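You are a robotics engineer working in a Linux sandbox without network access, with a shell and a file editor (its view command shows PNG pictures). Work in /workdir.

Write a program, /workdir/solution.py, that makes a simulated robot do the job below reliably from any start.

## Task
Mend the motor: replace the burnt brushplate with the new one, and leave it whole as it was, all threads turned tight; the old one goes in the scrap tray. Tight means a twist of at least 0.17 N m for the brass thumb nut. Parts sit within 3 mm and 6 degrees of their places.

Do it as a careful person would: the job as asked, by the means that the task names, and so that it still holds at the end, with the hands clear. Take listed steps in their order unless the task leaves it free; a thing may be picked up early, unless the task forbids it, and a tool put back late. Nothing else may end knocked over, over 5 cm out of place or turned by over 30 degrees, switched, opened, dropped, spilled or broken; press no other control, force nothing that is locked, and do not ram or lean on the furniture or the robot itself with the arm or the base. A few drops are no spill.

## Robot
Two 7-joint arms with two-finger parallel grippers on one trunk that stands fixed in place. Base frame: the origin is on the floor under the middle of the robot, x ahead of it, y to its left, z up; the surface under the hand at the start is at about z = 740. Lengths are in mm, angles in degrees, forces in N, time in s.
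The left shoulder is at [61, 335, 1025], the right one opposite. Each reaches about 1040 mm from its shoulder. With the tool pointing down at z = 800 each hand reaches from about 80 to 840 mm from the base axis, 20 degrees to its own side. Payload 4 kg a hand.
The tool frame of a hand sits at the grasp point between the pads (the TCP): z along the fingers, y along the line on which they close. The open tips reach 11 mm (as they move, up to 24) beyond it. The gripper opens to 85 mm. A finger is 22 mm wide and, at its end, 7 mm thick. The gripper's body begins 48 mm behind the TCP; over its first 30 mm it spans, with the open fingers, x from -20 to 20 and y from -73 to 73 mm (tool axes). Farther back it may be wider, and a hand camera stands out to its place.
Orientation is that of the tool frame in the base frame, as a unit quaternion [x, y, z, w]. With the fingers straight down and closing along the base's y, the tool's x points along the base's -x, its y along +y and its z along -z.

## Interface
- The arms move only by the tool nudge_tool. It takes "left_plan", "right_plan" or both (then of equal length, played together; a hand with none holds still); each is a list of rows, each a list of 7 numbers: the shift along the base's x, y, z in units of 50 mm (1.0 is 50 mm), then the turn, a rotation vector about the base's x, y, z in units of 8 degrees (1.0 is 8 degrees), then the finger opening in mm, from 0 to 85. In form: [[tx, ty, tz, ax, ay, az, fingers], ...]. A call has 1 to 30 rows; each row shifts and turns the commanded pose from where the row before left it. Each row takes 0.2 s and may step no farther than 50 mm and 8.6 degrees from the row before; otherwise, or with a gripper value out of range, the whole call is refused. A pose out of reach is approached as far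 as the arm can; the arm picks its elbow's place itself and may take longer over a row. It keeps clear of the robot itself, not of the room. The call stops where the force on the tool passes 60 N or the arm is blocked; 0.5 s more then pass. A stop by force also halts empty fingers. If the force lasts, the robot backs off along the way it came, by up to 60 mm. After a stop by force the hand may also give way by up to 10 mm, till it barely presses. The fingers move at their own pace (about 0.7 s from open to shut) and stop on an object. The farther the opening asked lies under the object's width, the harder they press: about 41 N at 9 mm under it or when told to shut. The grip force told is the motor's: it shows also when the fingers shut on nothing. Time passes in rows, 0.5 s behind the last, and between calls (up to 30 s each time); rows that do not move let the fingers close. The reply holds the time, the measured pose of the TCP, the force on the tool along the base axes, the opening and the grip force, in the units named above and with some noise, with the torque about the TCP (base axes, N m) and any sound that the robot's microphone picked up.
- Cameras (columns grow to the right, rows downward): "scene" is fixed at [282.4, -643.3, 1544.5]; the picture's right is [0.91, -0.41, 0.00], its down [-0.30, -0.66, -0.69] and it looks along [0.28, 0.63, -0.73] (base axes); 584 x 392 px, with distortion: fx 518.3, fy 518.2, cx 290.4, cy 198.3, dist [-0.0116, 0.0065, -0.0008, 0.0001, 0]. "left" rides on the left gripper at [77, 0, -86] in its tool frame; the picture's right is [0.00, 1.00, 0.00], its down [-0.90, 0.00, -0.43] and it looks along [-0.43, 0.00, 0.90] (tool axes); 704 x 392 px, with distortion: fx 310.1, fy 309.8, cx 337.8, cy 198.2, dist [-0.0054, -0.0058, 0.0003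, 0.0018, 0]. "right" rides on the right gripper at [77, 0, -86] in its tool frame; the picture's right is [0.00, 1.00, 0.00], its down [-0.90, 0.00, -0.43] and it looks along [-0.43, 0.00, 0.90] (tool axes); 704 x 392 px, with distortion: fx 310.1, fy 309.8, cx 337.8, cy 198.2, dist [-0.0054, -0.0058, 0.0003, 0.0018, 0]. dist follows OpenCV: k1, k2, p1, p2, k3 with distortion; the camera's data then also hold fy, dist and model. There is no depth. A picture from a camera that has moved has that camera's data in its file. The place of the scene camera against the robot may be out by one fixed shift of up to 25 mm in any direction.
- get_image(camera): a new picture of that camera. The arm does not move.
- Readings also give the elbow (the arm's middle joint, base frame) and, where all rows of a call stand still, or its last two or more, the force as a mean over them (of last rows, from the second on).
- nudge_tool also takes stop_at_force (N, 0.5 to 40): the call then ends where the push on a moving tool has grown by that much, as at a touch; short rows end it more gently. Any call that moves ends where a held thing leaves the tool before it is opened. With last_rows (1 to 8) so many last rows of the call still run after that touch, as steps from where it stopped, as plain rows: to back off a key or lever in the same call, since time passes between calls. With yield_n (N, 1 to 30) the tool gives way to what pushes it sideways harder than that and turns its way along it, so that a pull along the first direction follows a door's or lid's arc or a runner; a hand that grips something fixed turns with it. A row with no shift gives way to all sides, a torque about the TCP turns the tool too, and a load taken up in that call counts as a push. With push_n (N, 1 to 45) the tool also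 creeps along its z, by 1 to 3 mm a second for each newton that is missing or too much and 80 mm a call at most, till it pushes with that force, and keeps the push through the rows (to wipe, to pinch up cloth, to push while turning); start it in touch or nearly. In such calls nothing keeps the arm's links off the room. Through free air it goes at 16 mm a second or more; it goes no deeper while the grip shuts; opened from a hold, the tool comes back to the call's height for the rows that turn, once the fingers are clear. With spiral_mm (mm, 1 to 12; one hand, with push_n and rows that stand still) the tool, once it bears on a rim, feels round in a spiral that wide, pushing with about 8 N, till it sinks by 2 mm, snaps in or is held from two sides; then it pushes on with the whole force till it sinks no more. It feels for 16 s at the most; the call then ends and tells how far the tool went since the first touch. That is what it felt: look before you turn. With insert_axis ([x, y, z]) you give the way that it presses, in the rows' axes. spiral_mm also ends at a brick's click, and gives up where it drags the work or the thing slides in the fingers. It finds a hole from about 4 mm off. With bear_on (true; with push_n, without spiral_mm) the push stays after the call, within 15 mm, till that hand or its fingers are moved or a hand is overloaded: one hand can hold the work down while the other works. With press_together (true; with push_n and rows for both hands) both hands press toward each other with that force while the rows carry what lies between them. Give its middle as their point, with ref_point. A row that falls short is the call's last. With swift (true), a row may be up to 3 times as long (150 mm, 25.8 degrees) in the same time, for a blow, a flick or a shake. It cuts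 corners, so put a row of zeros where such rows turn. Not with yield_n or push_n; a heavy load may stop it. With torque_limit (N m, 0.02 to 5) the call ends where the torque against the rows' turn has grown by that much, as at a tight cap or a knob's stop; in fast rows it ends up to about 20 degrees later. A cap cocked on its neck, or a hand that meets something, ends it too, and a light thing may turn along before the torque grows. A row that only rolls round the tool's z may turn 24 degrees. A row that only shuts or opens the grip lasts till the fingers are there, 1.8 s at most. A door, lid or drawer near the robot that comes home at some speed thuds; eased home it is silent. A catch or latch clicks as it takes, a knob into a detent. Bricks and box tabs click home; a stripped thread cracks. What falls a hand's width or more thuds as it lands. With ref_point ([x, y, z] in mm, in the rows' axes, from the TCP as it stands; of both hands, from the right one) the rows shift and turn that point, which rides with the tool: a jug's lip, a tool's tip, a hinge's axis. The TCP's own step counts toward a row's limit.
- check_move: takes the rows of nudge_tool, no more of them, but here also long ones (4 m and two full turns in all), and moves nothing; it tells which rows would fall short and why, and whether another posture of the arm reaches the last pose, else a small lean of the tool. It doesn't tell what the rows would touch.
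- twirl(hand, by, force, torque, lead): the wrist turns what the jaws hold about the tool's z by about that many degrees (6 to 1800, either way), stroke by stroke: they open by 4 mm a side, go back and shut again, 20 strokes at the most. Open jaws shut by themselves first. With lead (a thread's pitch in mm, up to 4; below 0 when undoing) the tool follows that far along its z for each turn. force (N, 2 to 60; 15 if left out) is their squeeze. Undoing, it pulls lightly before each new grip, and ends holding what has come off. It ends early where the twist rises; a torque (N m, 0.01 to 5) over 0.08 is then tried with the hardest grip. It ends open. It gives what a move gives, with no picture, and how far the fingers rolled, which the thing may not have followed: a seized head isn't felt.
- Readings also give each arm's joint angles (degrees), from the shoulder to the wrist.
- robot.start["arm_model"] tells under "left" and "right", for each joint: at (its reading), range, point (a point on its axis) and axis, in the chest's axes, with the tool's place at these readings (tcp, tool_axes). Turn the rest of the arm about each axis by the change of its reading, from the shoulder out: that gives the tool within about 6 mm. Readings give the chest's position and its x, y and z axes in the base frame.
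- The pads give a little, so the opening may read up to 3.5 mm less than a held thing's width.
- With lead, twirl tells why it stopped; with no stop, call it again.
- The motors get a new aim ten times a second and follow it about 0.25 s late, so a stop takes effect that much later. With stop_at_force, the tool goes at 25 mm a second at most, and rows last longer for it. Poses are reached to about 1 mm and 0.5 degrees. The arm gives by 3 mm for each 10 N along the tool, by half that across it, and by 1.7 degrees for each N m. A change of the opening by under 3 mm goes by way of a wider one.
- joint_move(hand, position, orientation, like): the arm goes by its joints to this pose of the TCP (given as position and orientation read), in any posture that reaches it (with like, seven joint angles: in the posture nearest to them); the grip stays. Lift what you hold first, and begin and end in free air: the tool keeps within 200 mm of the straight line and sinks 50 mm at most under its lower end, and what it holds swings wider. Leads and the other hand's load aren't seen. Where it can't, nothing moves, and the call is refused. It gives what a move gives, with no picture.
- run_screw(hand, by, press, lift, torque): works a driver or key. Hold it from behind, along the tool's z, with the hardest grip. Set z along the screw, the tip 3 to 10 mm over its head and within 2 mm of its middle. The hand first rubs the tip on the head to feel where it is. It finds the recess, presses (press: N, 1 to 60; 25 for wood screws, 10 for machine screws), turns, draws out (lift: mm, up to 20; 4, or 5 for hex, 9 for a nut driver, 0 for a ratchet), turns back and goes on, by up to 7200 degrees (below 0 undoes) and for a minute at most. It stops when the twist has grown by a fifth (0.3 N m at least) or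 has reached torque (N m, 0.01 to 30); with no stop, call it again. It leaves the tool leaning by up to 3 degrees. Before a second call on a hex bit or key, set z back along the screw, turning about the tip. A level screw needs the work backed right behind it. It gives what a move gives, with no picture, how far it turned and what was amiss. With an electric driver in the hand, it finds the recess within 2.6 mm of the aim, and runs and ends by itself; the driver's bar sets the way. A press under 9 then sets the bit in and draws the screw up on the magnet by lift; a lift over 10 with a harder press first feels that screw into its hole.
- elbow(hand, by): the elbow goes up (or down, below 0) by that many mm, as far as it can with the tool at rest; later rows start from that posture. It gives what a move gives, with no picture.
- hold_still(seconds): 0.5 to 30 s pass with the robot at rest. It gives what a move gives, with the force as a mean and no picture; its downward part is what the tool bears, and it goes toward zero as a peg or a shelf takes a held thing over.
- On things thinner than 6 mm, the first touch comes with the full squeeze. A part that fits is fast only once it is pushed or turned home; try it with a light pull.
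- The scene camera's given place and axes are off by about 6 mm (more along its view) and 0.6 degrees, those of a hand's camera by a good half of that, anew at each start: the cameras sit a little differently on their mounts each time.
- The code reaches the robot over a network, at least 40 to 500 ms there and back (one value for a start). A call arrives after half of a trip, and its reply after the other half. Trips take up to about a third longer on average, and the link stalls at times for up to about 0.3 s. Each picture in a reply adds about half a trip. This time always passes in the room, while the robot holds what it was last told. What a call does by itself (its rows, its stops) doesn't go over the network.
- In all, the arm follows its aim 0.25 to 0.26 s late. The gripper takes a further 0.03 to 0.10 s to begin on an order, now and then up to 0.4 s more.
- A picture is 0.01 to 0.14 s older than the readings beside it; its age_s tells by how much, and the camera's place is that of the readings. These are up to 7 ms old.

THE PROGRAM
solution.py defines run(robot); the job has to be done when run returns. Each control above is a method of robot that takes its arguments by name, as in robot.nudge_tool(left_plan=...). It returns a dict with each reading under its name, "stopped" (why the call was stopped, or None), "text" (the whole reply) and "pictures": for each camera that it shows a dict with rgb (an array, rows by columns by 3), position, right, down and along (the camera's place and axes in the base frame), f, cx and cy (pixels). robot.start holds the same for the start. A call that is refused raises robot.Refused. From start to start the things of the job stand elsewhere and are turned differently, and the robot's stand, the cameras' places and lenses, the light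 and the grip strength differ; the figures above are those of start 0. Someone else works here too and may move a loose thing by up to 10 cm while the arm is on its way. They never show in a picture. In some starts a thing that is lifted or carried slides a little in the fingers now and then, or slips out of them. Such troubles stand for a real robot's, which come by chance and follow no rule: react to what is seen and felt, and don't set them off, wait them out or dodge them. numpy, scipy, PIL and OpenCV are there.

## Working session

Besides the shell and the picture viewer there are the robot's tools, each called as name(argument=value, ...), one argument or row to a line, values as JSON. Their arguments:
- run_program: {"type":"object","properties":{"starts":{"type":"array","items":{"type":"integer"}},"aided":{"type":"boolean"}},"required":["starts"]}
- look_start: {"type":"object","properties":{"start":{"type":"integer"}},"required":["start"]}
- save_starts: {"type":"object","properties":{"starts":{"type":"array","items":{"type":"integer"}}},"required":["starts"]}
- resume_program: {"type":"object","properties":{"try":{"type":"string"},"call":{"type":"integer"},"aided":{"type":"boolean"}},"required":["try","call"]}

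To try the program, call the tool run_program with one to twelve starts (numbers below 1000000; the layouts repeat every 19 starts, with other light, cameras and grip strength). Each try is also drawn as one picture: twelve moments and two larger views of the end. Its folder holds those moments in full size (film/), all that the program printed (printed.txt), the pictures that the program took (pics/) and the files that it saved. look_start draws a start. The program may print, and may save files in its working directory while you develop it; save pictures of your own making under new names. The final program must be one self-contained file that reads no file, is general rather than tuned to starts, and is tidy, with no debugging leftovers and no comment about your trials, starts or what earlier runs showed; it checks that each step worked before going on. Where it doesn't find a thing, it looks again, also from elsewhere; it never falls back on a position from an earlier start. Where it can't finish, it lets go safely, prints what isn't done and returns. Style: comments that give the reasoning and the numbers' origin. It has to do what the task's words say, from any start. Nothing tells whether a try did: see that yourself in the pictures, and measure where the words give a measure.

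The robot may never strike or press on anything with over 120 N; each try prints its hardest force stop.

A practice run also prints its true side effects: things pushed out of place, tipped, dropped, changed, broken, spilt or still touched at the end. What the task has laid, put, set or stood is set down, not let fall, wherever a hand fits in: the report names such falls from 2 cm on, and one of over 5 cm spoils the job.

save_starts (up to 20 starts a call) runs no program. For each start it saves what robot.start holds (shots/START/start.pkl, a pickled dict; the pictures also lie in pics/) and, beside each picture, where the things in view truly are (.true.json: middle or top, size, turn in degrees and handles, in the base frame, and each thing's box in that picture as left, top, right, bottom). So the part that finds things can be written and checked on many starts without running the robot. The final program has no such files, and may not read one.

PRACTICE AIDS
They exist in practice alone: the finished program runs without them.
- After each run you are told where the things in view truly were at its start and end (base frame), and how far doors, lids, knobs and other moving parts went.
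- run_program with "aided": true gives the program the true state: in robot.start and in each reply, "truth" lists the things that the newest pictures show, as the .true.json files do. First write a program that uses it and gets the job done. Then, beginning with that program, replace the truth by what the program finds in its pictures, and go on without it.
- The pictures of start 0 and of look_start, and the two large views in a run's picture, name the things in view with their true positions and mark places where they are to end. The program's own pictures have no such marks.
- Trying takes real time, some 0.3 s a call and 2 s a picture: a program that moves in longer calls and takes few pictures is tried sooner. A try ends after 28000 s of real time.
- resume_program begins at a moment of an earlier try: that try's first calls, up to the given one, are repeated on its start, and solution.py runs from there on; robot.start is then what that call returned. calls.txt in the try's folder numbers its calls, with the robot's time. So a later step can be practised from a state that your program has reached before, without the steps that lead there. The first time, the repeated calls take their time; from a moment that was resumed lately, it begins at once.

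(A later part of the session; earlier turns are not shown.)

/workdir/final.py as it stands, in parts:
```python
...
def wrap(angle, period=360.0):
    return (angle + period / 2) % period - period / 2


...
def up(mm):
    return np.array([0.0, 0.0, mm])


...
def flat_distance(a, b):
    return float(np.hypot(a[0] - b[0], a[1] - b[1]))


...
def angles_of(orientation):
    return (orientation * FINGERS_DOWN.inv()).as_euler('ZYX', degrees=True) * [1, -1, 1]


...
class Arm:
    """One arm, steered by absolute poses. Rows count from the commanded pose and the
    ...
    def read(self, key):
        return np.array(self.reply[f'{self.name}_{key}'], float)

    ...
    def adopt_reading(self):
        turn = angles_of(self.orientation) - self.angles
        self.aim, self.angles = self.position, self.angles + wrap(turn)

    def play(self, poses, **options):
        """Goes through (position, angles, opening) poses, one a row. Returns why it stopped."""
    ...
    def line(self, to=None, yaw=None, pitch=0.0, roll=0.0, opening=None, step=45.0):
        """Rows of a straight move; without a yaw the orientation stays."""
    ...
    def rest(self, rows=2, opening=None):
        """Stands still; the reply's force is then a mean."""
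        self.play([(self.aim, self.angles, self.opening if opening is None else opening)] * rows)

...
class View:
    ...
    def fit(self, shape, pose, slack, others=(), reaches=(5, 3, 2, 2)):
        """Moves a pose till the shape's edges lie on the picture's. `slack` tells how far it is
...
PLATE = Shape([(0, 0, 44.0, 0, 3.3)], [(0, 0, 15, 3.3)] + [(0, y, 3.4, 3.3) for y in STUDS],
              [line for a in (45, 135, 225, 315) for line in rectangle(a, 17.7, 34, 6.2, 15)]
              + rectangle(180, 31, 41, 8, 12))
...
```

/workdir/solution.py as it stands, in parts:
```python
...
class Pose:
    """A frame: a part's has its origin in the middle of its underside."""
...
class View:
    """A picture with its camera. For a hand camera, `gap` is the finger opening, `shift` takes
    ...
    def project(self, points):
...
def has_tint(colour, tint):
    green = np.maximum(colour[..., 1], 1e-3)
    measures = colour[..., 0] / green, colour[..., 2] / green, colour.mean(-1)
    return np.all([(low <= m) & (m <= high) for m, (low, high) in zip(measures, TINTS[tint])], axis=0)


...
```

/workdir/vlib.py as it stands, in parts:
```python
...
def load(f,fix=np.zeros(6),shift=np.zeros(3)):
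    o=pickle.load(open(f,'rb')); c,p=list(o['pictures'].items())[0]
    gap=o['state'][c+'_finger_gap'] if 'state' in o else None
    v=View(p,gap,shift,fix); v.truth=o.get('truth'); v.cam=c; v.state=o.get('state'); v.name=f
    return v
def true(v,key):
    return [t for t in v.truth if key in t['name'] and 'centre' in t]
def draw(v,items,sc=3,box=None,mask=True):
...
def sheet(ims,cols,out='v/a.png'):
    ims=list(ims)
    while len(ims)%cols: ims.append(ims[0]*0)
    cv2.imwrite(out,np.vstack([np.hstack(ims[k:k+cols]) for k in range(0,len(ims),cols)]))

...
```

```bash
cd /workdir && cat > src/exp1.py <<'E'

import time
def run(robot):
    np.set_printoptions(suppress=True, precision=2, linewidth=200)
    arm = Arm(robot, 'right'); arm.opening = 0.0
    y0 = arm.yaw
    def nut():
        o = robot.get_image(camera='right')
        c = [t for t in o['truth'] if 'nut' in t['name']]
        t = min(c, key=lambda t: flat_distance(t['centre'], arm.position))
        return t['yaw'], t['centre']
    def show(tag, pic=False):
        a = arm.read('ft_torque'); f = arm.read('wrist_force')
        snd = [l for l in arm.reply['text'].split('\n') if not l.startswith(('left_', 'right_', 'chest', 'time', 'left joints', 'right joints'))]
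        print(tag, 'cmd %.1f meas %.1f' % (arm.yaw - y0, wrap(angles_of(arm.orientation)[0] - y0)), 'T', a, 'F', f, 'gap', arm.gap, nut() if pic else '', snd, flush=True)
    for i in range(3):
        arm.rest(5); show('base')
    for k in range(14):
        p = arm.line(yaw=arm.yaw + 2.5); arm.play(p + p[-1:] * 4); show('undo', k % 2)
    for k in range(40):
        p = arm.line(yaw=arm.yaw - 2.5); arm.play(p + p[-1:] * 4); show('tight', k % 2)
    arm.rest(1, opening=38.0); arm.rest(3); show('open', True)
    for tq in (0.2, 0.3, 0.5, 1.0):
        arm.reply = robot.twirl(hand='right', by=60, force=40, torque=tq, lead=1.0); arm.adopt_reading(); show('twirl %s' % tq, True)
E
cat final.py src/exp1.py > solution.py
```

```text
(no output)
```

resume_program(
  try="014_start0",
  call=35,
  aided=true,
)

```text
start 0: the program ran to its end; ended at 249 s after 95 calls; force stops 0; side effects: none; picture: runs/015_start0/film.png
truly, at the start (base frame, mm): new brushplate middle [519.0, 130.0, 747.0], turned -38.0 degrees; motor end cover middle [635.0, -50.0, 831.0], turned -90.0 degrees; brass thumb nut middle [635.0, -12.0, 850.0], turned -90.0 degrees; brass thumb nut middle [635.0, -88.0, 850.0], turned -90.0 degrees; scrap tray top [656.0, -320.0, 744.0], turned -116.0 degrees
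truly, at the end (base frame, mm): new brushplate middle [519.0, 130.0, 747.0], turned -38.0 degrees; motor end cover middle [635.0, -50.0, 831.0], turned -90.0 degrees; brass thumb nut middle [635.0, -12.0, 850.0], turned -90.0 degrees; brass thumb nut middle [635.0, -88.0, 850.0], turned -129.0 degrees; scrap tray top [656.0, -320.0, 744.0], turned -116.0 degrees; scrap tray middle [656.0, -320.0, 752.0], turned -116.0 degrees; motor leaflet middle [959.0, 1.0, 873.0], turned -95.0 degrees; white loom plug middle [769.0, -460.0, 748.0], turned -90.0 degrees
4] F [ 0.2 -0.2  0.5] gap 24.9  []
tight cmd -25.0 meas -24.5 T [0.13 0.11 0.19] F [ 0.5 -0.6 -0.3] gap 24.9 (-115.0, [635.0, -88.0, 850.0]) []
tight cmd -27.5 meas -27.1 T [0.23 0.16 0.09] F [ 1.  -0.5 -0.8] gap 24.9  []
tight cmd -30.0 meas -29.6 T [0.22 0.11 0.09] F [ 0.6  0.1 -0.4] gap 24.9 (-119.0, [635.0, -88.0, 850.0]) []
tight cmd -32.5 meas -32.2 T [ 0.04 -0.12  0.12] F [ 0.5 -0.1 -0.4] gap 24.9  []
tight cmd -35.0 meas -34.5 T [0.22 0.07 0.08] F [ 1.2 -0.2  0. ] gap 24.9 (-120.0, [635.0, -88.0, 850.0]) []
tight cmd -37.5 meas -37.0 T [-0.01  0.01  0.25] F [-0.7 -0.2  0.1] gap 24.9  []
tight cmd -40.0 meas -39.6 T [ 0.06 -0.08  0.08] F [ 2.1 -0.6  2.1] gap 24.9 (-120.0, [635.0, -88.0, 850.0]) []
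tight cmd -42.5 meas -42.2 T [-0.09 -0.07  0.18] F [ 0.4 -0.7  4.2] gap 24.9  []
tight cmd -45.0 meas -44.6 T [ 0.04 -0.06  0.04] F [ 0.6 -1.7  1.9] gap 24.9 (-121.0, [635.0, -88.0, 850.0]) []
tight cmd -47.5 meas -47.2 T [0.04 0.1  0.04] F [ 1.  -0.9  3.5] gap 24.2  []
tight cmd -50.0 meas -49.7 T [-0.01 -0.09  0.08] F [-0.9  0.2  2.7] gap 24.2 (-121.0, [635.0, -88.0, 850.0]) []
tight cmd -52.5 meas -52.0 T [0.05 0.01 0.16] F [ 0.4 -0.5  4.3] gap 23.9  []
tight cmd -55.0 meas -54.4 T [-0.04 -0.11  0.26] F [-0.9 -0.9  1.2] gap 24.6 (-122.0, [635.0, -88.0, 850.0]) []
tight cmd -57.5 meas -56.7 T [-0.12  0.08  0.33] F [-0.1  0.7  0.5] gap 24.6  []
tight cmd -60.0 meas -59.3 T [-0.01 -0.1   0.26] F [ 1.4  0.1 -0.1] gap 24.6 (-125.0, [635.0, -88.0, 850.0]) []
tight cmd -62.5 meas -61.8 T [ 0.2  -0.06  0.19] F [-0.3  0.3  0.2] gap 24.6  []
tight cmd -65.0 meas -64.4 T [-0.2   0.06  0.28] F [0.  0.3 0.1] gap 24.7 (-127.0, [635.0, -88.0, 850.0]) []
open cmd -65.0 meas -65.1 T [-0.04  0.    0.  ] F [-0.7 -0.3  0. ] gap 38.7 (-127.0, [635.0, -88.0, 850.0]) []
twirl 0.2 cmd 2.2 meas 2.2 T [-0.04  0.01 -0.02] F [-0.6  0.4  0.7] gap 37.0 (-127.0, [635.0, -88.0, 850.0]) ['fingers rolled: 37.0', 'strokes: 2', 'stopped: the twist at the wrist rose to the torque asked for']
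twirl 0.3 cmd 1.1 meas 1.1 T [-0.02 -0.01 -0.01] F [-0.1 -0.5  0.3] gap 37.0 (-127.0, [635.0, -88.0, 850.0]) ['fingers rolled: 1.0', 'strokes: 2', 'stopped: the twist at the wrist rose to the torque asked for']
twirl 0.5 cmd 2.4 meas 2.4 T [ 0.   -0.03  0.03] F [-0.5 -0.3  0. ] gap 37.0 (-128.0, [635.0, -88.0, 850.0]) ['fingers rolled: 60.0', 'strokes: 2']
twirl 1.0 cmd 3.6 meas 3.6 T [-0.03 -0.03  0.  ] F [-0.1 -0.1  0.1] gap 37.4 (-129.0, [635.0, -88.0, 850.0]) ['fingers rolled: 60.0', 'strokes: 2']
```

```bash
cd /workdir; cut -c1-150 runs/015_start0/printed.txt
```

```text
base cmd 0.0 meas 0.0 T [-0.02  0.06  0.  ] F [-2.5  1.3  0.9] gap 24.9  []
base cmd 0.0 meas 0.0 T [0.   0.04 0.02] F [-3.1  0.7  0.5] gap 24.9  []
base cmd 0.0 meas 0.0 T [0.01 0.06 0.04] F [-2.3  1.   1.7] gap 24.9  []
undo cmd 2.5 meas 2.6 T [-0.02 -0.02 -0.02] F [-3.2  0.9  1.3] gap 24.9  []
undo cmd 5.0 meas 4.9 T [ 0.01  0.02 -0.01] F [0.3 0.6 2.8] gap 24.9 (-85.0, [635.0, -88.0, 850.0]) []
undo cmd 7.5 meas 7.4 T [-0.02  0.01 -0.03] F [-0.3  0.3  2.3] gap 24.9  []
undo cmd 10.0 meas 9.9 T [0.   0.02 0.01] F [-0.1  0.5  2.5] gap 24.9 (-80.0, [635.0, -88.0, 850.0]) []
undo cmd 12.5 meas 12.3 T [ 0.    0.   -0.03] F [-0.9 -0.1  2. ] gap 24.9  []
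undo cmd 15.0 meas 15.0 T [ 0.   -0.01 -0.01] F [0.5 1.  0.1] gap 24.9 (-75.0, [635.0, -88.0, 850.0]) []
undo cmd 17.5 meas 17.4 T [ 0.    0.04 -0.03] F [-0.3 -0.4  2.6] gap 24.9  []
undo cmd 20.0 meas 20.0 T [-0.06  0.04 -0.01] F [1.5 2.2 1.8] gap 24.9 (-70.0, [635.0, -88.0, 850.0]) []
undo cmd 22.5 meas 22.4 T [-0.03  0.03 -0.01] F [0.3 1.  3.2] gap 24.9  []
undo cmd 25.0 meas 25.1 T [ 0.01  0.   -0.02] F [0.7 1.  2.9] gap 24.9 (-65.0, [635.0, -88.0, 850.0]) []
undo cmd 27.5 meas 27.6 T [ 0.01 -0.03  0.01] F [-1.7  1.2  2. ] gap 24.9  []
undo cmd 30.0 meas 30.1 T [-0.01 -0.08 -0.02] F [-2.   1.5  3.3] gap 24.9 (-60.0, [635.0, -88.0, 850.0]) []
undo cmd 32.5 meas 32.4 T [ 0.02  0.01 -0.04] F [-0.4  0.7  2.7] gap 24.9  []
undo cmd 35.0 meas 35.0 T [ 0.    0.03 -0.04] F [0.6 0.5 3.3] gap 24.9 (-55.0, [635.0, -88.0, 850.0]) []
tight cmd 32.5 meas 32.7 T [0.02 0.01 0.06] F [-0.1 -0.2  3.2] gap 24.9  []
tight cmd 30.0 meas 29.9 T [ 0.   -0.02  0.01] F [-0.3  0.9  3.2] gap 24.9 (-60.0, [635.0, -88.0, 850.0]) []
tight cmd 27.5 meas 27.7 T [ 0.01 -0.01  0.03] F [0.2 0.9 3.3] gap 24.9  []
tight cmd 25.0 meas 25.1 T [ 0.03 -0.03  0.05] F [-2.2  1.   2.3] gap 24.9 (-65.0, [635.0, -88.0, 850.0]) []
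tight cmd 22.5 meas 22.7 T [ 0.04 -0.03 -0.01] F [-1.  -0.7  3.8] gap 24.9  []
tight cmd 20.0 meas 20.2 T [ 0.   -0.01  0.01] F [0.5 0.3 0.8] gap 24.9 (-70.0, [635.0, -88.0, 850.0]) []
tight cmd 17.5 meas 17.4 T [0.03 0.02 0.02] F [ 0.7 -0.2  0.6] gap 24.9  []
tight cmd 15.0 meas 15.4 T [-0.01  0.04 -0.01] F [ 0.5 -0.3  0.5] gap 24.9 (-75.0, [635.0, -88.0, 850.0]) []
tight cmd 12.5 meas 12.7 T [0.   0.02 0.02] F [-0.3  0.8  3.1] gap 24.9  []
tight cmd 10.0 meas 10.0 T [0.02 0.01 0.02] F [-0.1  0.1  2.5] gap 24.9 (-80.0, [635.0, -88.0, 850.0]) []
tight cmd 7.5 meas 7.6 T [0.   0.   0.02] F [ 0.4 -0.9  3.2] gap 24.9  []
tight cmd 5.0 meas 5.3 T [0.04 0.04 0.03] F [2.4 1.3 2.4] gap 24.9 (-85.0, [635.0, -88.0, 850.0]) []
tight cmd 2.5 meas 2.9 T [0.13 0.13 0.05] F [0.5 0.4 2.2] gap 24.9  []
tight cmd 0.0 meas 0.1 T [0.01 0.   0.05] F [1.6 1.1 2.2] gap 24.9 (-90.0, [635.0, -88.0, 850.0]) []
tight cmd -2.5 meas -2.4 T [0.02 0.   0.03] F [0.2 0.3 1.9] gap 24.9  []
tight cmd -5.0 meas -4.8 T [-0.01 -0.05  0.02] F [0.5 0.9 4.1] gap 24.9 (-95.0, [635.0, -88.0, 850.0]) []
tight cmd -7.5 meas -7.2 T [ 0.02 -0.02 -0.01] F [0.6 1.8 2.7] gap 24.9  []
tight cmd -10.0 meas -9.7 T [0.07 0.01 0.04] F [0.2 0.3 3.5] gap 24.9 (-100.0, [635.0, -88.0, 850.0]) []
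tight cmd -12.5 meas -12.5 T [-0.02 -0.05  0.07] F [-1.   0.9  4.2] gap 24.9  []
tight cmd -15.0 meas -14.8 T [0.08 0.01 0.05] F [-0.8  1.   0.8] gap 24.9 (-105.0, [635.0, -88.0, 850.0]) []
tight cmd -17.5 meas -17.4 T [-0.2  -0.18  0.15] F [0.3 0.5 0. ] gap 24.9  []
tight cmd -20.0 meas -19.7 T [0.19 0.16 0.05] F [0.9 0.  0.2] gap 24.9 (-110.0, [635.0, -88.0, 850.0]) []
tight cmd -22.5 meas -22.2 T [-0.03  0.05  0.14] F [ 0.2 -0.2  0.5] gap 24.9  []
tight cmd -25.0 meas -24.5 T [0.13 0.11 0.19] F [ 0.5 -0.6 -0.3] gap 24.9 (-115.0, [635.0, -88.0, 850.0]) []
tight cmd -27.5 meas -27.1 T [0.23 0.16 0.09] F [ 1.  -0.5 -0.8] gap 24.9  []
tight cmd -30.0 meas -29.6 T [0.22 0.11 0.09] F [ 0.6  0.1 -0.4] gap 24.9 (-119.0, [635.0, -88.0, 850.0]) []
tight cmd -32.5 meas -32.2 T [ 0.04 -0.12  0.12] F [ 0.5 -0.1 -0.4] gap 24.9  []
tight cmd -35.0 meas -34.5 T [0.22 0.07 0.08] F [ 1.2 -0.2  0. ] gap 24.9 (-120.0, [635.0, -88.0, 850.0]) []
tight cmd -37.5 meas -37.0 T [-0.01  0.01  0.25] F [-0.7 -0.2  0.1] gap 24.9  []
tight cmd -40.0 meas -39.6 T [ 0.06 -0.08  0.08] F [ 2.1 -0.6  2.1] gap 24.9 (-120.0, [635.0, -88.0, 850.0]) []
tight cmd -42.5 meas -42.2 T [-0.09 -0.07  0.18] F [ 0.4 -0.7  4.2] gap 24.9  []
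tight cmd -45.0 meas -44.6 T [ 0.04 -0.06  0.04] F [ 0.6 -1.7  1.9] gap 24.9 (-121.0, [635.0, -88.0, 850.0]) []
tight cmd -47.5 meas -47.2 T [0.04 0.1  0.04] F [ 1.  -0.9  3.5] gap 24.2  []
tight cmd -50.0 meas -49.7 T [-0.01 -0.09  0.08] F [-0.9  0.2  2.7] gap 24.2 (-121.0, [635.0, -88.0, 850.0]) []
tight cmd -52.5 meas -52.0 T [0.05 0.01 0.16] F [ 0.4 -0.5  4.3] gap 23.9  []
tight cmd -55.0 meas -54.4 T [-0.04 -0.11  0.26] F [-0.9 -0.9  1.2] gap 24.6 (-122.0, [635.0, -88.0, 850.0]) []
tight cmd -57.5 meas -56.7 T [-0.12  0.08  0.33] F [-0.1  0.7  0.5] gap 24.6  []
tight cmd -60.0 meas -59.3 T [-0.01 -0.1   0.26] F [ 1.4  0.1 -0.1] gap 24.6 (-125.0, [635.0, -88.0, 850.0]) []
tight cmd -62.5 meas -61.8 T [ 0.2  -0.06  0.19] F [-0.3  0.3  0.2] gap 24.6  []
tight cmd -65.0 meas -64.4 T [-0.2   0.06  0.28] F [0.  0.3 0.1] gap 24.7 (-127.0, [635.0, -88.0, 850.0]) []
open cmd -65.0 meas -65.1 T [-0.04  0.    0.  ] F [-0.7 -0.3  0. ] gap 38.7 (-127.0, [635.0, -88.0, 850.0]) []
twirl 0.2 cmd 2.2 meas 2.2 T [-0.04  0.01 -0.02] F [-0.6  0.4  0.7] gap 37.0 (-127.0, [635.0, -88.0, 850.0]) ['fingers rolled: 37.0', 'strokes: 2', 's
twirl 0.3 cmd 1.1 meas 1.1 T [-0.02 -0.01 -0.01] F [-0.1 -0.5  0.3] gap 37.0 (-127.0, [635.0, -88.0, 850.0]) ['fingers rolled: 1.0', 'strokes: 2', 'st
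twirl 0.5 cmd 2.4 meas 2.4 T [ 0.   -0.03  0.03] F [-0.5 -0.3  0. ] gap 37.0 (-128.0, [635.0, -88.0, 850.0]) ['fingers rolled: 60.0', 'strokes: 2']
twirl 1.0 cmd 3.6 meas 3.6 T [-0.03 -0.03  0.  ] F [-0.1 -0.1  0.1] gap 37.4 (-129.0, [635.0, -88.0, 850.0]) ['fingers rolled: 60.0', 'strokes: 2']
```

```bash
cd /workdir && cat vlib.py && ls runs/008_start0 runs/009_start0 runs/010_start0 runs/011_start0 runs/012_start0 | tr '\n' ' '; echo; cat runs/012_start0/printed.txt | cut -c1-220 | head -50; grep -n "measure_hold held" runs/014_start0/log.txt | tail -2 | cut -c1-220
```

```text
import pickle,glob,sys
exec(''.join(open('src/'+f+'.py').read() for f in ('head','arm','vision','parts')))
np.set_printoptions(suppress=True,precision=2,linewidth=160)
def load(f,fix=np.zeros(6),shift=np.zeros(3)):
    o=pickle.load(open(f,'rb')); c,p=list(o['pictures'].items())[0]
    gap=o['state'][c+'_finger_gap'] if 'state' in o else None
    v=View(p,gap,shift,fix); v.truth=o.get('truth'); v.cam=c; v.state=o.get('state'); v.name=f
    return v
def true(v,key):
    return [t for t in v.truth if key in t['name'] and 'centre' in t]
def draw(v,items,sc=3,box=None,mask=True):
    im=cv2.resize(np.ascontiguousarray(v.picture['rgb'][...,::-1]),None,fx=sc,fy=sc,interpolation=cv2.INTER_CUBIC)
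    if mask:
        cs,_=cv2.findContours(cv2.resize(v.usable,None,fx=sc,fy=sc,interpolation=0),cv2.RETR_LIST,cv2.CHAIN_APPROX_SIMPLE); cv2.drawContours(im,cs,-1,(255,128,0),1)
    allp=[]
    for sh,po in items:
        pts,px,n=v.outline(sh,po)
        if not len(px): continue
        off,w=v.snap(px,n,2); allp.append(px)
        for q,o,ww in zip(px,off,w):
            cv2.circle(im,tuple(np.round((q+.5)*sc-.5).astype(int)),1,(0,255,0) if abs(o)<1 and ww>.2 else (0,0,255),-1)
    if box:
        c=(np.vstack(allp).mean(0) if allp else np.array([352,196]))*sc
        im=cv2.getRectSubPix(im,(box,box),tuple(map(float,np.round(c))))
    cv2.putText(im,getattr(v,'name','')[-26:],(4,14),0,.45,(0,255,255),1)
    return im
def sheet(ims,cols,out='v/a.png'):
    ims=list(ims)
    while len(ims)%cols: ims.append(ims[0]*0)
    cv2.imwrite(out,np.vstack([np.hstack(ims[k:k+cols]) for k in range(0,len(ims),cols)]))

def shift_of(files):
    d=[]
    for f in files:
        o=pickle.load(open(f,'rb')); c,p=list(o['pictures'].items())[0]
        d.append(np.array(o['state'][c+'_position'])-tool_by_camera(p).origin)
    return np.mean(d,0)
def circle_fit(items,x,y,r,z,shape,reach=2.5,fixz=False,name='',sel=None):
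    """items: (view,pose); fits radius and height of one circle"""
    a=np.linspace(0,2*np.pi,120,endpoint=False); u=np.c_[np.cos(a),np.sin(a),0*a]; t=np.c_[-np.sin(a),np.cos(a),0*a]
    P=lambda r,z:u*r+[x,y,z]
    for it in range(4):
        M=[]
        for v,po in items:
            px=v.project(po(P(r,z))); al=v.project(po(P(r,z)+.1*t))-px; n=al[:,::-1]*[1,-1]/np.hypot(*al.T)[:,None]
            ok=v.shows(px[None])[0]&~shape.hides(P(r,z),po.inverse()(v.eye),-1.0)
            if ok.sum()<3: continue
            off,w=v.snap(px[ok],n[ok],reach); M.append((v,po,ok,px[ok]+off[:,None]*n[ok],n[ok],w))
        f=lambda q:np.concatenate([((v.project(po(P(q[0],q[1])[ok]))-tg)*n).sum(1)*w for v,po,ok,tg,n,w in M]+[[(q[1]-z)*(1000 if fixz else .1)]])
        o=least_squares(f,[r,z],loss='cauchy',f_scale=.5); r,z=o.x
    w=np.concatenate([m[5] for m in M])
    print(f'{name} r {r:.2f} z {z:.2f} med|res| {np.median(np.abs(o.fun[:-1][w>.3])):.2f} clear {np.mean(w>.3):.2f} n {len(w)}')
runs/008_start0: bare0.pkl bare1.pkl calls.txt disc0.pkl disc1.pkl disc2.pkl disc3.pkl disc4.pkl film film.png new0.pkl new1.pkl new2.pkl new3.pkl old0.pkl old1.pkl old2.pkl old3.pkl old4.pkl pics printed.txt solution.py  runs/009_start0: calls.txt disc5.pkl disc6.pkl film film.png new4.pkl new5.pkl new6.pkl pics printed.txt solution.py  runs/010_start0: calls.txt cover4.pkl cover5.pkl cover6.pkl cover7.pkl cover8.pkl disc6.pkl disc7.pkl film film.png nut0.pkl nut1.pkl nut2.pkl nut3.pkl nut4.pkl pics printed.txt solution.py  runs/011_start0: calls.txt film film.png lying0.pkl lying1.pkl pics printed.txt solution.py  runs/012_start0: calls.txt film film.png lying0.pkl lying1.pkl lying2.pkl lying3.pkl lying4.pkl pics printed.txt solution.py 
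regrip t 878.5 right [634.6, -88.7, 877.4] [91.9  0.   0.2] F [0.5, 0.9, -0.9] T [0.02, -0.02, -0.02] gap 36.3 0.0 stop  J7 -85.4
back t 884.6 right [634.5, -88.2, 878.7] [20.  -0.2  0.3] F [-0.3, 3.0, 0.1] T [0.01, 0.03, -0.03] gap 24.9 40.6 stop  J7 146.0
turn t 890.1 right [635.1, -88.5, 877.7] [91.8 -0.1  0.2] F [-1.4, 1.7, -0.2] T [0.15, -0.11, 0.0] gap 24.9 40.8 stop  J7 -85.4
back t 896.6 right [634.6, -87.9, 877.7] [20.2 -0.1  0.2] F [-2.2, 1.6, -0.2] T [0.06, 0.0, 0.02] gap 24.2 40.8 stop  J7 146.9
turn t 902.1 right [635.3, -88.3, 876.8] [92.2 -0.2  0.5] F [-1.2, 0.8, 2.1] T [0.14, -0.06, -0.01] gap 24.2 40.9 stop  J7 -82.9
back t 908.7 right [635.1, -88.0, 876.0] [20.  -0.1  0.5] F [0.2, 2.7, -0.3] T [0.03, -0.02, -0.01] gap 24.8 40.7 stop  J7 146.1
turn t 914.2 right [635.0, -88.0, 875.0] [91.9 -0.1  0.6] F [-2.3, 1.9, 0.8] T [0.14, -0.08, -0.04] gap 24.8 40.7 stop  J7 -84.8
back t 920.7 right [635.0, -87.9, 875.4] [20.1 -0.3  0.3] F [-0.3, 3.0, 1.5] T [-0.01, -0.03, 0.0] gap 24.8 41.0 stop  J7 146.5
turn t 926.2 right [635.0, -87.8, 874.6] [91.8 -0.1  0.6] F [0.3, 3.0, 0.3] T [0.18, -0.09, 0.0] gap 24.8 41.4 stop  J7 -85.6
back t 933.1 right [635.4, -87.7, 875.0] [20.1 -0.1  0.1] F [0.5, 2.2, 1.8] T [0.04, 0.02, 0.01] gap 24.4 40.3 stop  J7 146.1
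turn t 939.4 right [634.9, -87.7, 873.9] [91.8 -0.2  0.7] F [-2.9, 2.9, 1.4] T [0.15, 0.02, 0.02] gap 24.4 41.4 stop  J7 -82.8
       [('brass thumb nut', [485.0, -19.0, 751.0], 48.0, 70), ('brass thumb nut', [635.0, -88.0, 851.0], 19.0, 0)]
back t 946.9 right [635.2, -87.9, 874.6] [20.4 -0.3  0.3] F [-1.2, 1.2, 4.3] T [0.13, -0.02, 0.03] gap 24.7 41.0 stop  J7 147.0
turn t 953.8 right [635.1, -88.0, 873.9] [92.3 -0.1  0.7] F [-1.6, 1.7, 5.3] T [0.15, -0.06, -0.01] gap 24.7 40.6 stop  J7 -84.9
       [('brass thumb nut', [485.0, -19.0, 751.0], 48.0, 70), ('brass thumb nut', [635.0, -88.0, 850.0], 90.0, 0)]
back t 961.3 right [635.5, -87.7, 874.7] [20.  -0.5  0.1] F [0.5, 0.7, 5.4] T [0.04, 0.02, -0.02] gap 24.7 40.4 stop  J7 145.7
slow t 967.3 right [634.9, -88.0, 874.1] [-145.3    0.2    0.2] F [-0.3, -0.6, 1.8] T [0.02, -0.06, 0.05] gap 24.7 40.8 stop stopped in row 22 (right hand): the torque grew by the amount asked; t J7 -11.8
still t 969.0 right [634.9, -88.0, 874.1] [-145.3    0.2    0.2] F [-1.0, -0.7, 0.1] T [0.09, -0.06, 0.06] gap 24.7 40.8 stop  J7 -11.8
   TXT ["right joints allow a turn about the tool's z of: [200.0, -190.0]"]
       [('brass thumb nut', [485.0, -19.0, 751.0], 48.0, 70), ('brass thumb nut', [635.0, -88.0, 850.0], -72.0, 0)]
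back t 973.3 right [635.0, -87.5, 873.5] [-85.4   0.1   0.1] F [3.0, 1.4, -0.6] T [0.01, 0.22, -0.1] gap 24.7 40.8 stop  J7 42.2
tighten t 975.2 right [635.0, -87.5, 873.5] [-86.2   0.    0.2] F [3.2, 2.6, -0.6] T [0.01, 0.21, 0.03] gap 24.7 41.1 stop  J7 41.5
   TXT ["right joints allow a turn about the tool's z of: [260.0, -130.0]"]
tighten t 977.1 right [635.0, -87.5, 873.5] [-87.2   0.2  -0. ] F [2.9, 1.0, 0.5] T [0.1, -0.04, 0.14] gap 24.0 40.7 stop  J7 40.5
   TXT ["right joints allow a turn about the tool's z of: [260.0, -140.0]"]
tighten t 978.9 right [635.0, -87.5, 873.5] [-88.1   0.2   0.2] F [3.0, 2.1, -0.6] T [-0.01, -0.14, 0.21] gap 24.0 40.9 stop  J7 39.8
   TXT ["right joints allow a turn about the tool's z of: [260.0, -140.0]"]
tighten t 980.8 right [635.0, -87.6, 873.4] [-89.2   0.2   0.2] F [4.3, 1.2, 0.4] T [0.04, 0.22, -0.02] gap 24.0 40.9 stop  J7 38.7
   TXT ["right joints allow a turn about the tool's z of: [260.0, -140.0]"]
tighten t 982.7 right [635.1, -87.6, 873.4] [-90.3   0.2   0.1] F [3.5, 0.8, 0.0] T [0.04, 0.0, 0.17] gap 24.0 40.2 stop  J7 37.8
   TXT ["right joints allow a turn about the tool's z of: [260.0, -140.0]"]
tighten t 984.6 right [635.1, -87.6, 873.3] [-91.1   0.2   0.2] F [4.0, 1.1, -0.6] T [0.01, 0.19, -0.04] gap 24.0 41.0 stop  J7 36.9
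   TXT ["right joints allow a turn about the tool's z of: [260.0, -140.0]"]
       [('brass thumb nut', [485.0, -19.0, 751.0], 48.0, 70), ('brass thumb nut', [635.0, -88.0, 850.0], -76.0, 0)]
tighten t 987.1 right [635.1, -87.6, 873.2] [-94.3   0.2   0.3] F [1.8, 2.0, -1.3] T [0.07, 0.01, 0.28] gap 24.0 40.9 stop  J7 34.1
   TXT ["right joints allow a turn about the tool's z of: [250.0, -140.0]"]
tighten t 989.0 right [635.1, -87.7, 873.2] [-97.    0.3   0.3] F [3.9, 1.2, 0.9] T [0.01, 0.06, 0.07] gap 24.0 41.2 stop  J7 31.5
   TXT ["right joints allow a turn about the tool's z of: [250.0, -150.0]"]
tighten t 990.9 right [635.1, -87.6, 873.1] [-99.9   0.4   0.3] F [2.4, 0.5, 0.2] T [0.18, 0.18, 0.13] gap 24.4 40.7 stop  J7 28.8
   TXT ["right joints allow a turn about the tool's z of: [250.0, -150.0]"]
tighten t 992.8 right [635.2, -87.5, 873.0] [-102.9    0.4    0.1] F [2.9, 1.2, 0.1] T [-0.05, -0.14, 0.36] gap 24.4 40.7 stop  J7 26.1
   TXT ["right joints allow a turn about the tool's z of: [240.0, -150.0]"]
tighten t 994.6 right [635.1, -87.5, 872.8] [-105.8    0.1    0.3] F [3.9, 2.0, -0.3] T [0.13, 0.15, 0.26] gap 24.4 40.5 stop  J7 23.0
   TXT ["right joints allow a turn about the tool's z of: [240.0, -160.0]"]
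tighten t 996.5 right [635.2, -87.6, 872.8] [-109.     0.2    0.3] F [2.7, 2.2, 0.2] T [0.16, 0.12, 0.2] gap 24.4 40.9 stop  J7 19.8
   TXT ["right joints allow a turn about the tool's z of: [240.0, -160.0]"]
       [('brass thumb nut', [485.0, -19.0, 751.0], 48.0, 70), ('brass thumb nut', [635.0, -88.0, 850.0], -89.0, 0)]
open t 998.8 right [634.6, -88.5, 873.9] [-109.5    0.2    0.3] F [1.0, 0.4, -0.2] T [0.0, 0.03, -0.01] gap 36.2 0.2 stop  J7 19.1
up t 1000.1 right [635.2, -88.1, 915.0] [-109.5    0.2    0.3] F [-0.4, -0.1, -0.2] T [0.01, -0.01, -0.03] gap 36.2 0.0 stop  J7 21.3
centre t 1002.4 right [495.5, -32.2, 915.2] [-130.7   -0.1    0. ] F [0.4, 0.1, 0.1] T [0.03, 0.02, -0.01] gap 36.2 0.0 stop  J7 -21.1
500:[350  661.1]    < measure_hold held [-0.8  0.  39.1] [60.   0.2 -0. ] right nut: err [-0.3  0.3 -0.8] yaw 0.0 tilt 0.3 | true [637.0, -88.0, 864.0] -62.0 1
560:[399  813.9]    < measure_hold held [ 0.6 -0.  38.2] [59.9 -0.   0.3] left nut: err [-0.5 -0.2 -0.2] yaw 0.0 tilt 0.2 | true [636.0, -11.0, 886.0] -55.0 0
```

```bash
cd /workdir && cat runs/011_start0/printed.txt | cut -c1-260 | head -60; tail -40 runs/011_start0/solution.py
```

```text
regrip t 878.5 right [634.6, -89.0, 876.3] [91.9  0.   0.2] F [-0.3, -0.1, 0.7] T [0.0, 0.03, 0.0] gap 36.4 0.0 stop  J7 -85.4
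back t 884.6 right [634.5, -88.0, 877.4] [19.9 -0.1  0.2] F [-0.5, 2.5, -0.2] T [-0.06, -0.01, 0.01] gap 24.7 20.0 stop  J7 145.9
turn t 890.1 right [635.3, -88.4, 876.6] [91.8  0.   0.2] F [-1.8, 1.1, -0.2] T [0.03, -0.06, 0.01] gap 24.7 19.8 stop  J7 -85.6
back t 896.4 right [635.0, -88.0, 876.6] [20.3 -0.3  0.5] F [-0.4, 0.8, 0.0] T [0.03, 0.02, 0.04] gap 24.1 19.0 stop  J7 146.7
turn t 902.0 right [634.8, -88.1, 875.6] [91.6 -0.1  0.6] F [0.1, 2.5, 0.7] T [0.15, -0.09, 0.0] gap 24.1 18.2 stop  J7 -83.4
back t 908.8 right [634.4, -87.9, 875.2] [19.9 -0.1  0.2] F [-0.5, 2.6, -0.3] T [0.14, 0.0, 0.01] gap 24.8 19.9 stop  J7 146.1
turn t 914.3 right [635.1, -88.4, 874.4] [91.9 -0.1  0.4] F [-0.4, 2.9, 2.3] T [0.11, -0.02, -0.04] gap 24.8 19.7 stop  J7 -85.0
back t 920.6 right [634.9, -88.0, 874.6] [20.2 -0.2  0.3] F [-0.7, 2.8, 2.5] T [0.01, -0.01, -0.01] gap 24.8 20.8 stop  J7 146.7
turn t 922.5 right [634.7, -87.7, 874.7] [-35.   -0.2  -0.1] F [0.5, 1.5, 1.2] T [-0.07, -0.01, -0.01] gap 24.8 20.3 stop stopped in row 4 (right hand): the torque grew by the amount asked; th J7 104.0
stopped in row 4 (right hand): the torque grew by the amount asked; the commanded pose is now the measured one
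       [('brass thumb nut', [485.0, -19.0, 751.0], 48.0, 70), ('brass thumb nut', [635.0, -88.0, 853.0], -179.0, 0)]
back t 926.9 right [634.6, -88.0, 875.2] [37.1  0.1  0.1] F [0.2, -0.3, 1.6] T [-0.01, -0.08, 0.0] gap 24.8 40.7 stop  J7 161.6
tighten t 929.0 right [634.6, -88.0, 875.1] [33.   0.1 -0. ] F [-0.5, -0.3, 0.9] T [0.02, 0.04, -0.01] gap 24.8 41.0 stop  J7 157.6
   TXT ["right joints allow a turn about the tool's z of: [360.0, -20.0]"]
tighten t 931.0 right [634.6, -88.0, 875.1] [29.1  0.1 -0. ] F [-0.6, 0.7, -0.2] T [0.03, 0.01, 0.02] gap 24.8 41.0 stop  J7 153.8
   TXT ["right joints allow a turn about the tool's z of: [360.0, -20.0]"]
tighten t 933.1 right [634.5, -87.9, 875.1] [25.1  0.1 -0. ] F [-1.0, 0.5, 2.9] T [-0.02, 0.0, 0.02] gap 24.8 40.5 stop  J7 149.9
   TXT ["right joints allow a turn about the tool's z of: [360.0, -20.0]"]
       [('brass thumb nut', [485.0, -19.0, 751.0], 48.0, 70), ('brass thumb nut', [635.0, -88.0, 853.0], 169.0, 0)]
tighten t 935.8 right [634.5, -87.9, 875.1] [21.2  0.1 -0. ] F [0.3, -0.5, -0.6] T [0.0, -0.02, 0.05] gap 24.8 41.1 stop  J7 146.1
   TXT ["right joints allow a turn about the tool's z of: [360.0, -30.0]"]
tighten t 937.9 right [634.6, -87.9, 875.1] [17.   0.2 -0. ] F [-2.2, 0.1, -0.1] T [-0.02, -0.01, 0.01] gap 24.8 40.8 stop  J7 142.2
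   TXT ["right joints allow a turn about the tool's z of: [360.0, -30.0]"]
tighten t 940.0 right [634.6, -87.9, 875.1] [13.1  0.3 -0. ] F [-3.0, -0.6, 0.2] T [-0.03, 0.03, 0.06] gap 24.8 40.8 stop  J7 138.2
   TXT ["right joints allow a turn about the tool's z of: [360.0, -40.0]"]
tighten t 942.1 right [634.6, -87.8, 875.1] [ 8.9  0.3 -0. ] F [-3.4, 0.0, 1.5] T [-0.02, 0.03, 0.01] gap 24.8 40.3 stop  J7 134.2
   TXT ["right joints allow a turn about the tool's z of: [360.0, -40.0]"]
tighten t 944.1 right [634.6, -87.8, 875.0] [5.3 0.2 0.1] F [0.7, 0.3, 3.2] T [-0.02, 0.03, -0.01] gap 24.8 41.2 stop  J7 130.5
   TXT ["right joints allow a turn about the tool's z of: [350.0, -40.0]"]
       [('brass thumb nut', [485.0, -19.0, 751.0], 48.0, 70), ('brass thumb nut', [635.0, -88.0, 853.0], 149.0, 0)]
open t 946.4 right [634.6, -87.8, 873.8] [5.3 0.2 0.1] F [0.1, -0.9, 0.6] T [0.01, 0.0, 0.04] gap 36.4 0.0 stop  J7 130.5
up t 947.7 right [635.2, -87.6, 913.8] [5.3 0.2 0.1] F [0.2, -0.6, 0.5] T [0.03, 0.04, -0.01] gap 36.4 0.1 stop  J7 132.7
       [('brass thumb nut', [485.0, -19.0, 751.0], 48.0, 70), ('brass thumb nut', [635.0, -88.0, 853.0], 149.0, 0)]
       [('brass thumb nut', [485.0, -19.0, 751.0], 48.0, 70), ('brass thumb nut', [635.0, -88.0, 853.0], 149.0, 0)]
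        s.b=b;s.h=h;s.p=b.pos(h).copy();s.r=b.rot(h)
    def go(s,p=None,yaw=None,g=None,step=40,still=0,**k):
        b,h=s.b,s.h
        p=s.p if p is None else np.array(p,float); r=s.r if yaw is None else ori(yaw)
        d=p-s.p; w=(r*s.r.inv()).as_rotvec(degrees=True)
        if g is not None: b.grip[h]=g
        n=int(max(1,np.ceil(np.linalg.norm(d)/step),np.ceil(np.linalg.norm(w)/7.9)))
        rows=[[*(d/n/50),*(w/n/8),b.grip[h]]]*n+[[0,0,0,0,0,0,b.grip[h]]]*still
        while rows:
            b.call('nudge_tool',**{h+'_plan':[list(map(float,x)) for x in rows[:30]]},**k); rows=rows[30:]
            if b.last['stopped']: break
        if b.last['stopped'] and np.linalg.norm(d)>0:
            u=d/np.linalg.norm(d); s.p=s.p+u*((b.pos(h)-s.p)@u)
        else: s.p=p
        s.r=r
        return b.last['stopped']
def scan(c,M,z1,z0,offs,yaw,F=5):
    b,h=c.b,c.h
    for o in offs:
        c.go([M[0]+o[0],M[1]+o[1],z1],yaw+o[2]); p0=b.pos(h)
        st=c.go([M[0]+o[0],M[1]+o[1],z0],step=1.5,stop_at_force=F)
        print(o,'above',np.round(p0[:2]-M,1),'->',np.round(b.pos(h)-[*M,0],1),'F',b.last[h+'_wrist_force'],'T',b.last[h+'_ft_torque'],'STOP' if st else 'in',b.last[h+'_finger_gap'])
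        c.go([*c.p[:2],z1],step=3)
def run(robot):
    b=R(robot); h='right'; b.grip[h]=0; b.keep=robot.start; c=C(b,h)
    rows(b,h,[[0,0,-1,0,0,0,0]]*2+Z(36,1)+[[0,0,-2,0,0,0,36]]*2,'regrip')
    for i in range(7):
        rows(b,h,Z(36,1)+[[0,0,0,0,0,24,36]]*12+Z(19,1),'back')
        rows(b,h,[[0,0,-24/360,0,0,-24,19]]*12+Z(19,2),'turn',torque_limit=0.1)
        if b.last['stopped']: print(b.last['stopped']); break
        if i in (3,5): tr(b,h,'nut')
    tr(b,h,'nut')
    rows(b,h,Z(36,1)+[[0,0,0,0,0,24,36]]*3+Z(0,3),'back')
    for i in range(8):
        rows(b,h,[[0,0,0,0,0,-2,0]]*2+Z(0,4),'tighten'); txt(b)
        if i in (2,7): tr(b,h,'nut')
    rows(b,h,Z(36,3),'open')
    rows(b,h,[[0,0,20,0,0,0,36]]*2,'up'); c=C(b,h)
    c.go([485,-19,920],-180); c.go([485,-19,830],-90); tr(b,h,'nut','lying0'); 
    c.go([485,-19,830],0); tr(b,h,'nut','lying1')
```

```bash
cd /workdir && cat >> vlib.py <<'E'

def dload(f):
    """dev-harness pickle"""
    o=pickle.load(open(f,'rb')); c,p=list(o['pictures'].items())[0]
    p=dict(p); p['rgb']=cv2.imdecode(p['png'],1)
    v=View(p,o['state'][c+'_finger_gap'],o['shift'],o['fix']); v.truth=o.get('truth'); v.cam=c; v.state=o['state']; v.name=f; v.o=o
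    v.motor=o['motor'] and Pose(o['motor'][0],yaw=o['motor'][1]); v.table=o['table']
    return v
E
cat > t10.py <<'E'
from vlib import *
fx=pickle.load(open('fixes.pkl','rb'))[0]
ims=[]
for f in sorted(glob.glob('runs/011_start0/lying*.pkl')+glob.glob('runs/012_start0/lying*.pkl')):
    v=load(f,*fx); t=min(true(v,'nut'),key=lambda t:t['centre'][2]); print(f,t['centre'],t['yaw'],t['tilt'],v.eye)
    c=v.project(np.array(t['centre'],float))
    im=cv2.getRectSubPix(np.ascontiguousarray(v.picture['rgb'][...,::-1]),(130,130),tuple(map(float,c)))
    m=cv2.getRectSubPix(has_tint(v.colour,'brass').astype(np.uint8)*255,(130,130),tuple(map(float,c)))
    ims.append(cv2.resize(np.vstack([im,cv2.cvtColor(m,8)]),None,fx=1.5,fy=1.5))
sheet(ims,7)
E
python3 t10.py; grep -n "lying" runs/012_start0/solution.py | head; tail -32 runs/012_start0/solution.py; tail -22 runs/012_start0/printed.txt | cut -c1-200
```

```text
runs/011_start0/lying0.pkl [485.0, -19.0, 751.0] 48.0 70 [ 547.61 -132.71 1008.48]
runs/011_start0/lying1.pkl [485.0, -19.0, 751.0] 48.0 70 [ 547.61 -132.71 1008.38]
runs/012_start0/lying0.pkl [485.0, -19.0, 751.0] 48.0 70 [421.51  23.53 921.78]
runs/012_start0/lying1.pkl [485.0, -19.0, 751.0] 48.0 70 [363.4   64.64 842.19]
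runs/012_start0/lying2.pkl [485.0, -21.0, 751.0] 51.0 70 [378.8   52.22 809.61]
runs/012_start0/lying3.pkl [470.0, -18.0, 763.0] 65.0 10 [481.23 -19.27 903.51]
runs/012_start0/lying4.pkl [470.0, -21.0, 753.0] 66.0 0 [503.23 -33.37 924.42]
129:    b.move(h,[485,-19,860],ori(-90)); b.move(h,[485,-19,830],ori(yaw)); tr(b,h,'nut','lying0')
131:    b.move(h,head-tz*(17+40),r,g=44); tr(b,h,'nut','lying1')
132:    b.move(h,head-tz*17,r,step=4,stop_at_force=4); rows(b,h,Z(0,2),'shut'); tr(b,h,'nut','lying2')
135:    b.move(h,np.array([470,-19,770])-tz*17,r); tr(b,h,'nut','lying3')
137:    rows(b,h,Z(40,2),'open'); b.move(h,b.pos(h)-tz*40); tr(b,h,'nut','lying4')
    for i in range(6):
        rows(b,h,Z(36,1)+[[0,0,0,0,0,24,36]]*12+Z(0,1),'back')
        rows(b,h,[[0,0,-24/360,0,0,-24,0]]*12+Z(0,2),'turn',torque_limit=0.22)
        if b.last['stopped']: print(b.last['stopped']); break
        if i in (4,5): tr(b,h,'nut')
    if not b.last['stopped']:
        rows(b,h,Z(36,1)+[[0,0,0,0,0,24,36]]*12+Z(0,1),'back')
        rows(b,h,[[0,0,-8/360,0,0,-8,0]]*28+Z(0,2),'slow',torque_limit=0.2)
    rows(b,h,Z(0,4),'still'); txt(b)
    tr(b,h,'nut')
    rows(b,h,Z(36,1)+[[0,0,0,0,0,20,36]]*3+Z(0,3),'back')
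    for i in range(12):
        rows(b,h,[[0,0,0,0,0,-1 if i<6 else -3,0]]*1+Z(0,4),'tighten'); txt(b)
        if i in (5,11): tr(b,h,'nut')
    rows(b,h,Z(36,3),'open')
    rows(b,h,[[0,0,20,0,0,0,36]]*2,'up')
    j=b.last['right_joint angles'][6]
    rows(b,h,[[-20,8,0,0,0,-j/7,36]]*7,'centre')
    t=[t for t in b.last['truth'] if 'nut' in t['name']] if 0 else None
    u=np.array([-17,11,0.]);u/=np.linalg.norm(u)
    yaw=np.degrees(np.arctan2(u[1],u[0]))-180   # camera on the head's side
    print('yaw',yaw)
    head=np.array([485,-19,751])+7*(u*0.94+[0,0,0.34])
    b.move(h,[485,-19,860],ori(-90)); b.move(h,[485,-19,830],ori(yaw)); tr(b,h,'nut','lying0')
    r=ori(yaw,30); tz=r.apply([0,0,1])
    b.move(h,head-tz*(17+40),r,g=44); tr(b,h,'nut','lying1')
    b.move(h,head-tz*17,r,step=4,stop_at_force=4); rows(b,h,Z(0,2),'shut'); tr(b,h,'nut','lying2')
    b.move(h,b.pos(h)+[0,0,30])
    r=ori(yaw,-40); tz=r.apply([0,0,1])
    b.move(h,np.array([470,-19,770])-tz*17,r); tr(b,h,'nut','lying3')
    b.move(h,b.pos(h)-[0,0,20],step=1.5,stop_at_force=3); tr(b,h,'nut')
    rows(b,h,Z(40,2),'open'); b.move(h,b.pos(h)-tz*40); tr(b,h,'nut','lying4')
   TXT ["right joints allow a turn about the tool's z of: [240.0, -160.0]"]
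       [('brass thumb nut', [485.0, -19.0, 751.0], 48.0, 70), ('brass thumb nut', [635.0, -88.0, 850.0], -89.0, 0)]
open t 998.8 right [634.6, -88.5, 873.9] [-109.5    0.2    0.3] F [1.0, 0.4, -0.2] T [0.0, 0.03, -0.01] gap 36.2 0.2 stop  J7 19.1
up t 1000.1 right [635.2, -88.1, 915.0] [-109.5    0.2    0.3] F [-0.4, -0.1, -0.2] T [0.01, -0.01, -0.03] gap 36.2 0.0 stop  J7 21.3
centre t 1002.4 right [495.5, -32.2, 915.2] [-130.7   -0.1    0. ] F [0.4, 0.1, 0.1] T [0.03, 0.02, -0.01] gap 36.2 0.0 stop  J7 -21.1
yaw -32.905242922987895
 t 1004.5 right [484.7, -17.4, 858.5] [-89.8   0.3  -0.3] F [0.4, 0.9, -0.5] T [-0.03, 0.0, -0.03] gap 36.2 0.0 stop  J7 12.0
 t 1007.0 right [484.0, -20.6, 830.3] [-32.9   0.1   0.4] F [-0.1, -0.7, 0.3] T [-0.04, 0.01, 0.01] gap 36.2 0.1 stop  J7 63.8
       [('brass thumb nut', [485.0, -19.0, 751.0], 48.0, 70), ('brass thumb nut', [635.0, -88.0, 850.0], -89.0, 0)]
 t 1009.4 right [456.6, -0.2, 802.0] [-37.1 -25.  -17.8] F [1.1, 0.3, -0.3] T [-0.01, -0.02, -0.06] gap 44.3 0.0 stop  J7 35.2
       [('brass thumb nut', [485.0, -19.0, 751.0], 48.0, 70), ('brass thumb nut', [635.0, -88.0, 850.0], -89.0, 0)]
 t 1012.9 right [471.6, -10.8, 768.0] [-37.2 -24.8 -17.7] F [0.2, 0.9, -0.4] T [0.01, 0.02, 0.03] gap 44.3 0.0 stop  J7 34.5
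shut t 1014.6 right [471.4, -11.2, 768.3] [-36.4 -24.5 -17.2] F [0.1, 0.0, 0.8] T [0.04, -0.01, -0.02] gap 26.2 40.5 stop  J7 35.1
       [('brass thumb nut', [485.0, -21.0, 751.0], 51.0, 70), ('brass thumb nut', [635.0, -88.0, 850.0], -89.0, 0)]
 t 1016.3 right [470.6, -13.0, 798.5] [-36.4 -24.4 -17. ] F [0.3, 0.3, -1.5] T [-0.01, 0.03, 0.0] gap 26.2 41.5 stop  J7 37.1
 t 1019.2 right [480.2, -22.2, 784.9] [-40.3  32.6  24.6] F [0.0, -0.1, -0.6] T [0.0, -0.04, 0.03] gap 26.2 40.6 stop  J7 91.6
       [('brass thumb nut', [470.0, -18.0, 763.0], 65.0, 10), ('brass thumb nut', [635.0, -88.0, 850.0], -89.0, 0)]
 t 1022.4 right [480.6, -23.3, 775.4] [-40.2  32.6  24.2] F [-0.2, -0.2, 0.4] T [0.0, 0.0, 0.01] gap 26.2 40.9 stop stopped in row 9 (right hand): the force on the tool changed by as muc J7 92.1
       [('brass thumb nut', [471.0, -18.0, 754.0], 65.0, 9), ('brass thumb nut', [635.0, -88.0, 850.0], -89.0, 0)]
open t 1024.5 right [480.6, -23.3, 775.4] [-40.2  32.6  24.2] F [0.0, -1.1, 0.3] T [-0.01, -0.01, 0.03] gap 40.4 0.0 stop  J7 92.1
 t 1025.6 right [502.0, -36.2, 804.9] [-40.4  32.5  24.4] F [-0.6, 0.8, -0.2] T [-0.04, 0.0, 0.02] gap 40.4 0.1 stop  J7 94.6
       [('brass thumb nut', [470.0, -21.0, 753.0], 66.0, 0), ('brass thumb nut', [635.0, -88.0, 850.0], -89.0, 0)]
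```

View /workdir/v/a.png

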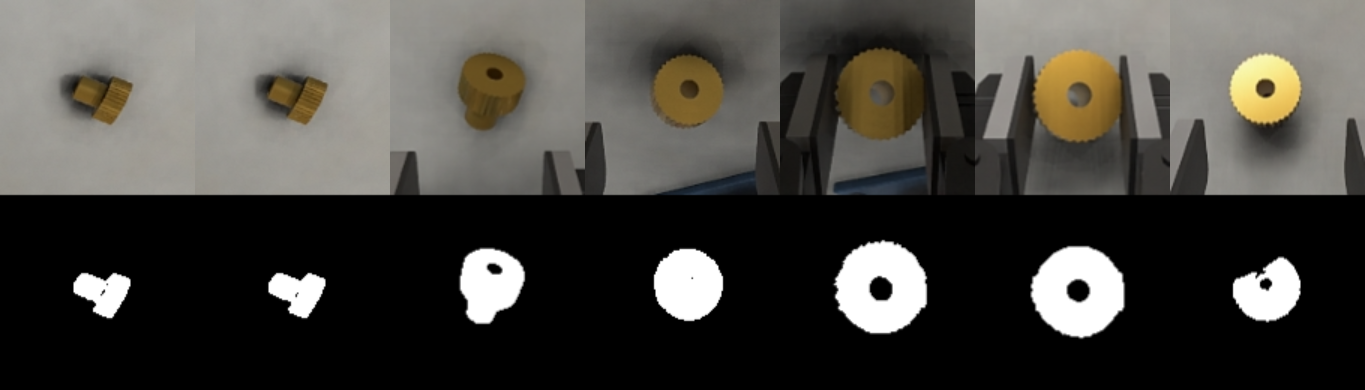

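```bash
cd /workdir && cat > t11.py <<'E'
from vlib import *
ims=[]
for f,key in (('runs/014_start0/p240_sight.pkl','new'),('runs/014_start0/p207_sight.pkl','burnt'),('runs/014_start8/p175_sight.pkl','new'),('runs/014_start2/p241_sight.pkl','new')):
    v=dload(f); t=true(v,key)[0]
    po=Pose(np.array(t['centre'])-up(7),yaw=t['yaw']+90); po.origin[2]=740
    po,s=v.fit(PLATE,po,[1,1,0,0,0,1]); print(t,po.origin,po.yaw,s)
    ims.append(draw(v,[(PLATE,po)],sc=3,box=700,mask=False))
sheet(ims,2)
E
python3 t11.py
```

```text
{'name': 'new brushplate', 'centre': [519.0, 130.0, 747.0], 'size': [87.0, 87.0, 15.0], 'yaw': -38.0, 'tilt': 0, 'foot_top_z': [740.0, 755.0]} [518.87 129.87 740.  ] 52.285704964078256 0.8173199429785167
{'name': 'burnt brushplate', 'centre': [446.0, -240.0, 747.0], 'size': [87.0, 87.0, 15.0], 'yaw': -45.0, 'tilt': 0, 'foot_top_z': [740.0, 755.0]} [ 444.92 -240.14  740.  ] 44.803486840040925 0.7099286554436678
{'name': 'new brushplate', 'centre': [537.0, 55.0, 747.0], 'size': [87.0, 87.0, 15.0], 'yaw': 58.0, 'tilt': 0, 'foot_top_z': [740.0, 755.0]} [536.35  54.73 740.  ] 147.96028336691816 0.7707246189709847
{'name': 'new brushplate', 'centre': [591.0, 251.0, 747.0], 'size': [87.0, 87.0, 15.0], 'yaw': 69.0, 'tilt': 0, 'foot_top_z': [740.0, 755.0]} [590.88 250.54 740.  ] 159.32148129000058 0.7978078202722912
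```

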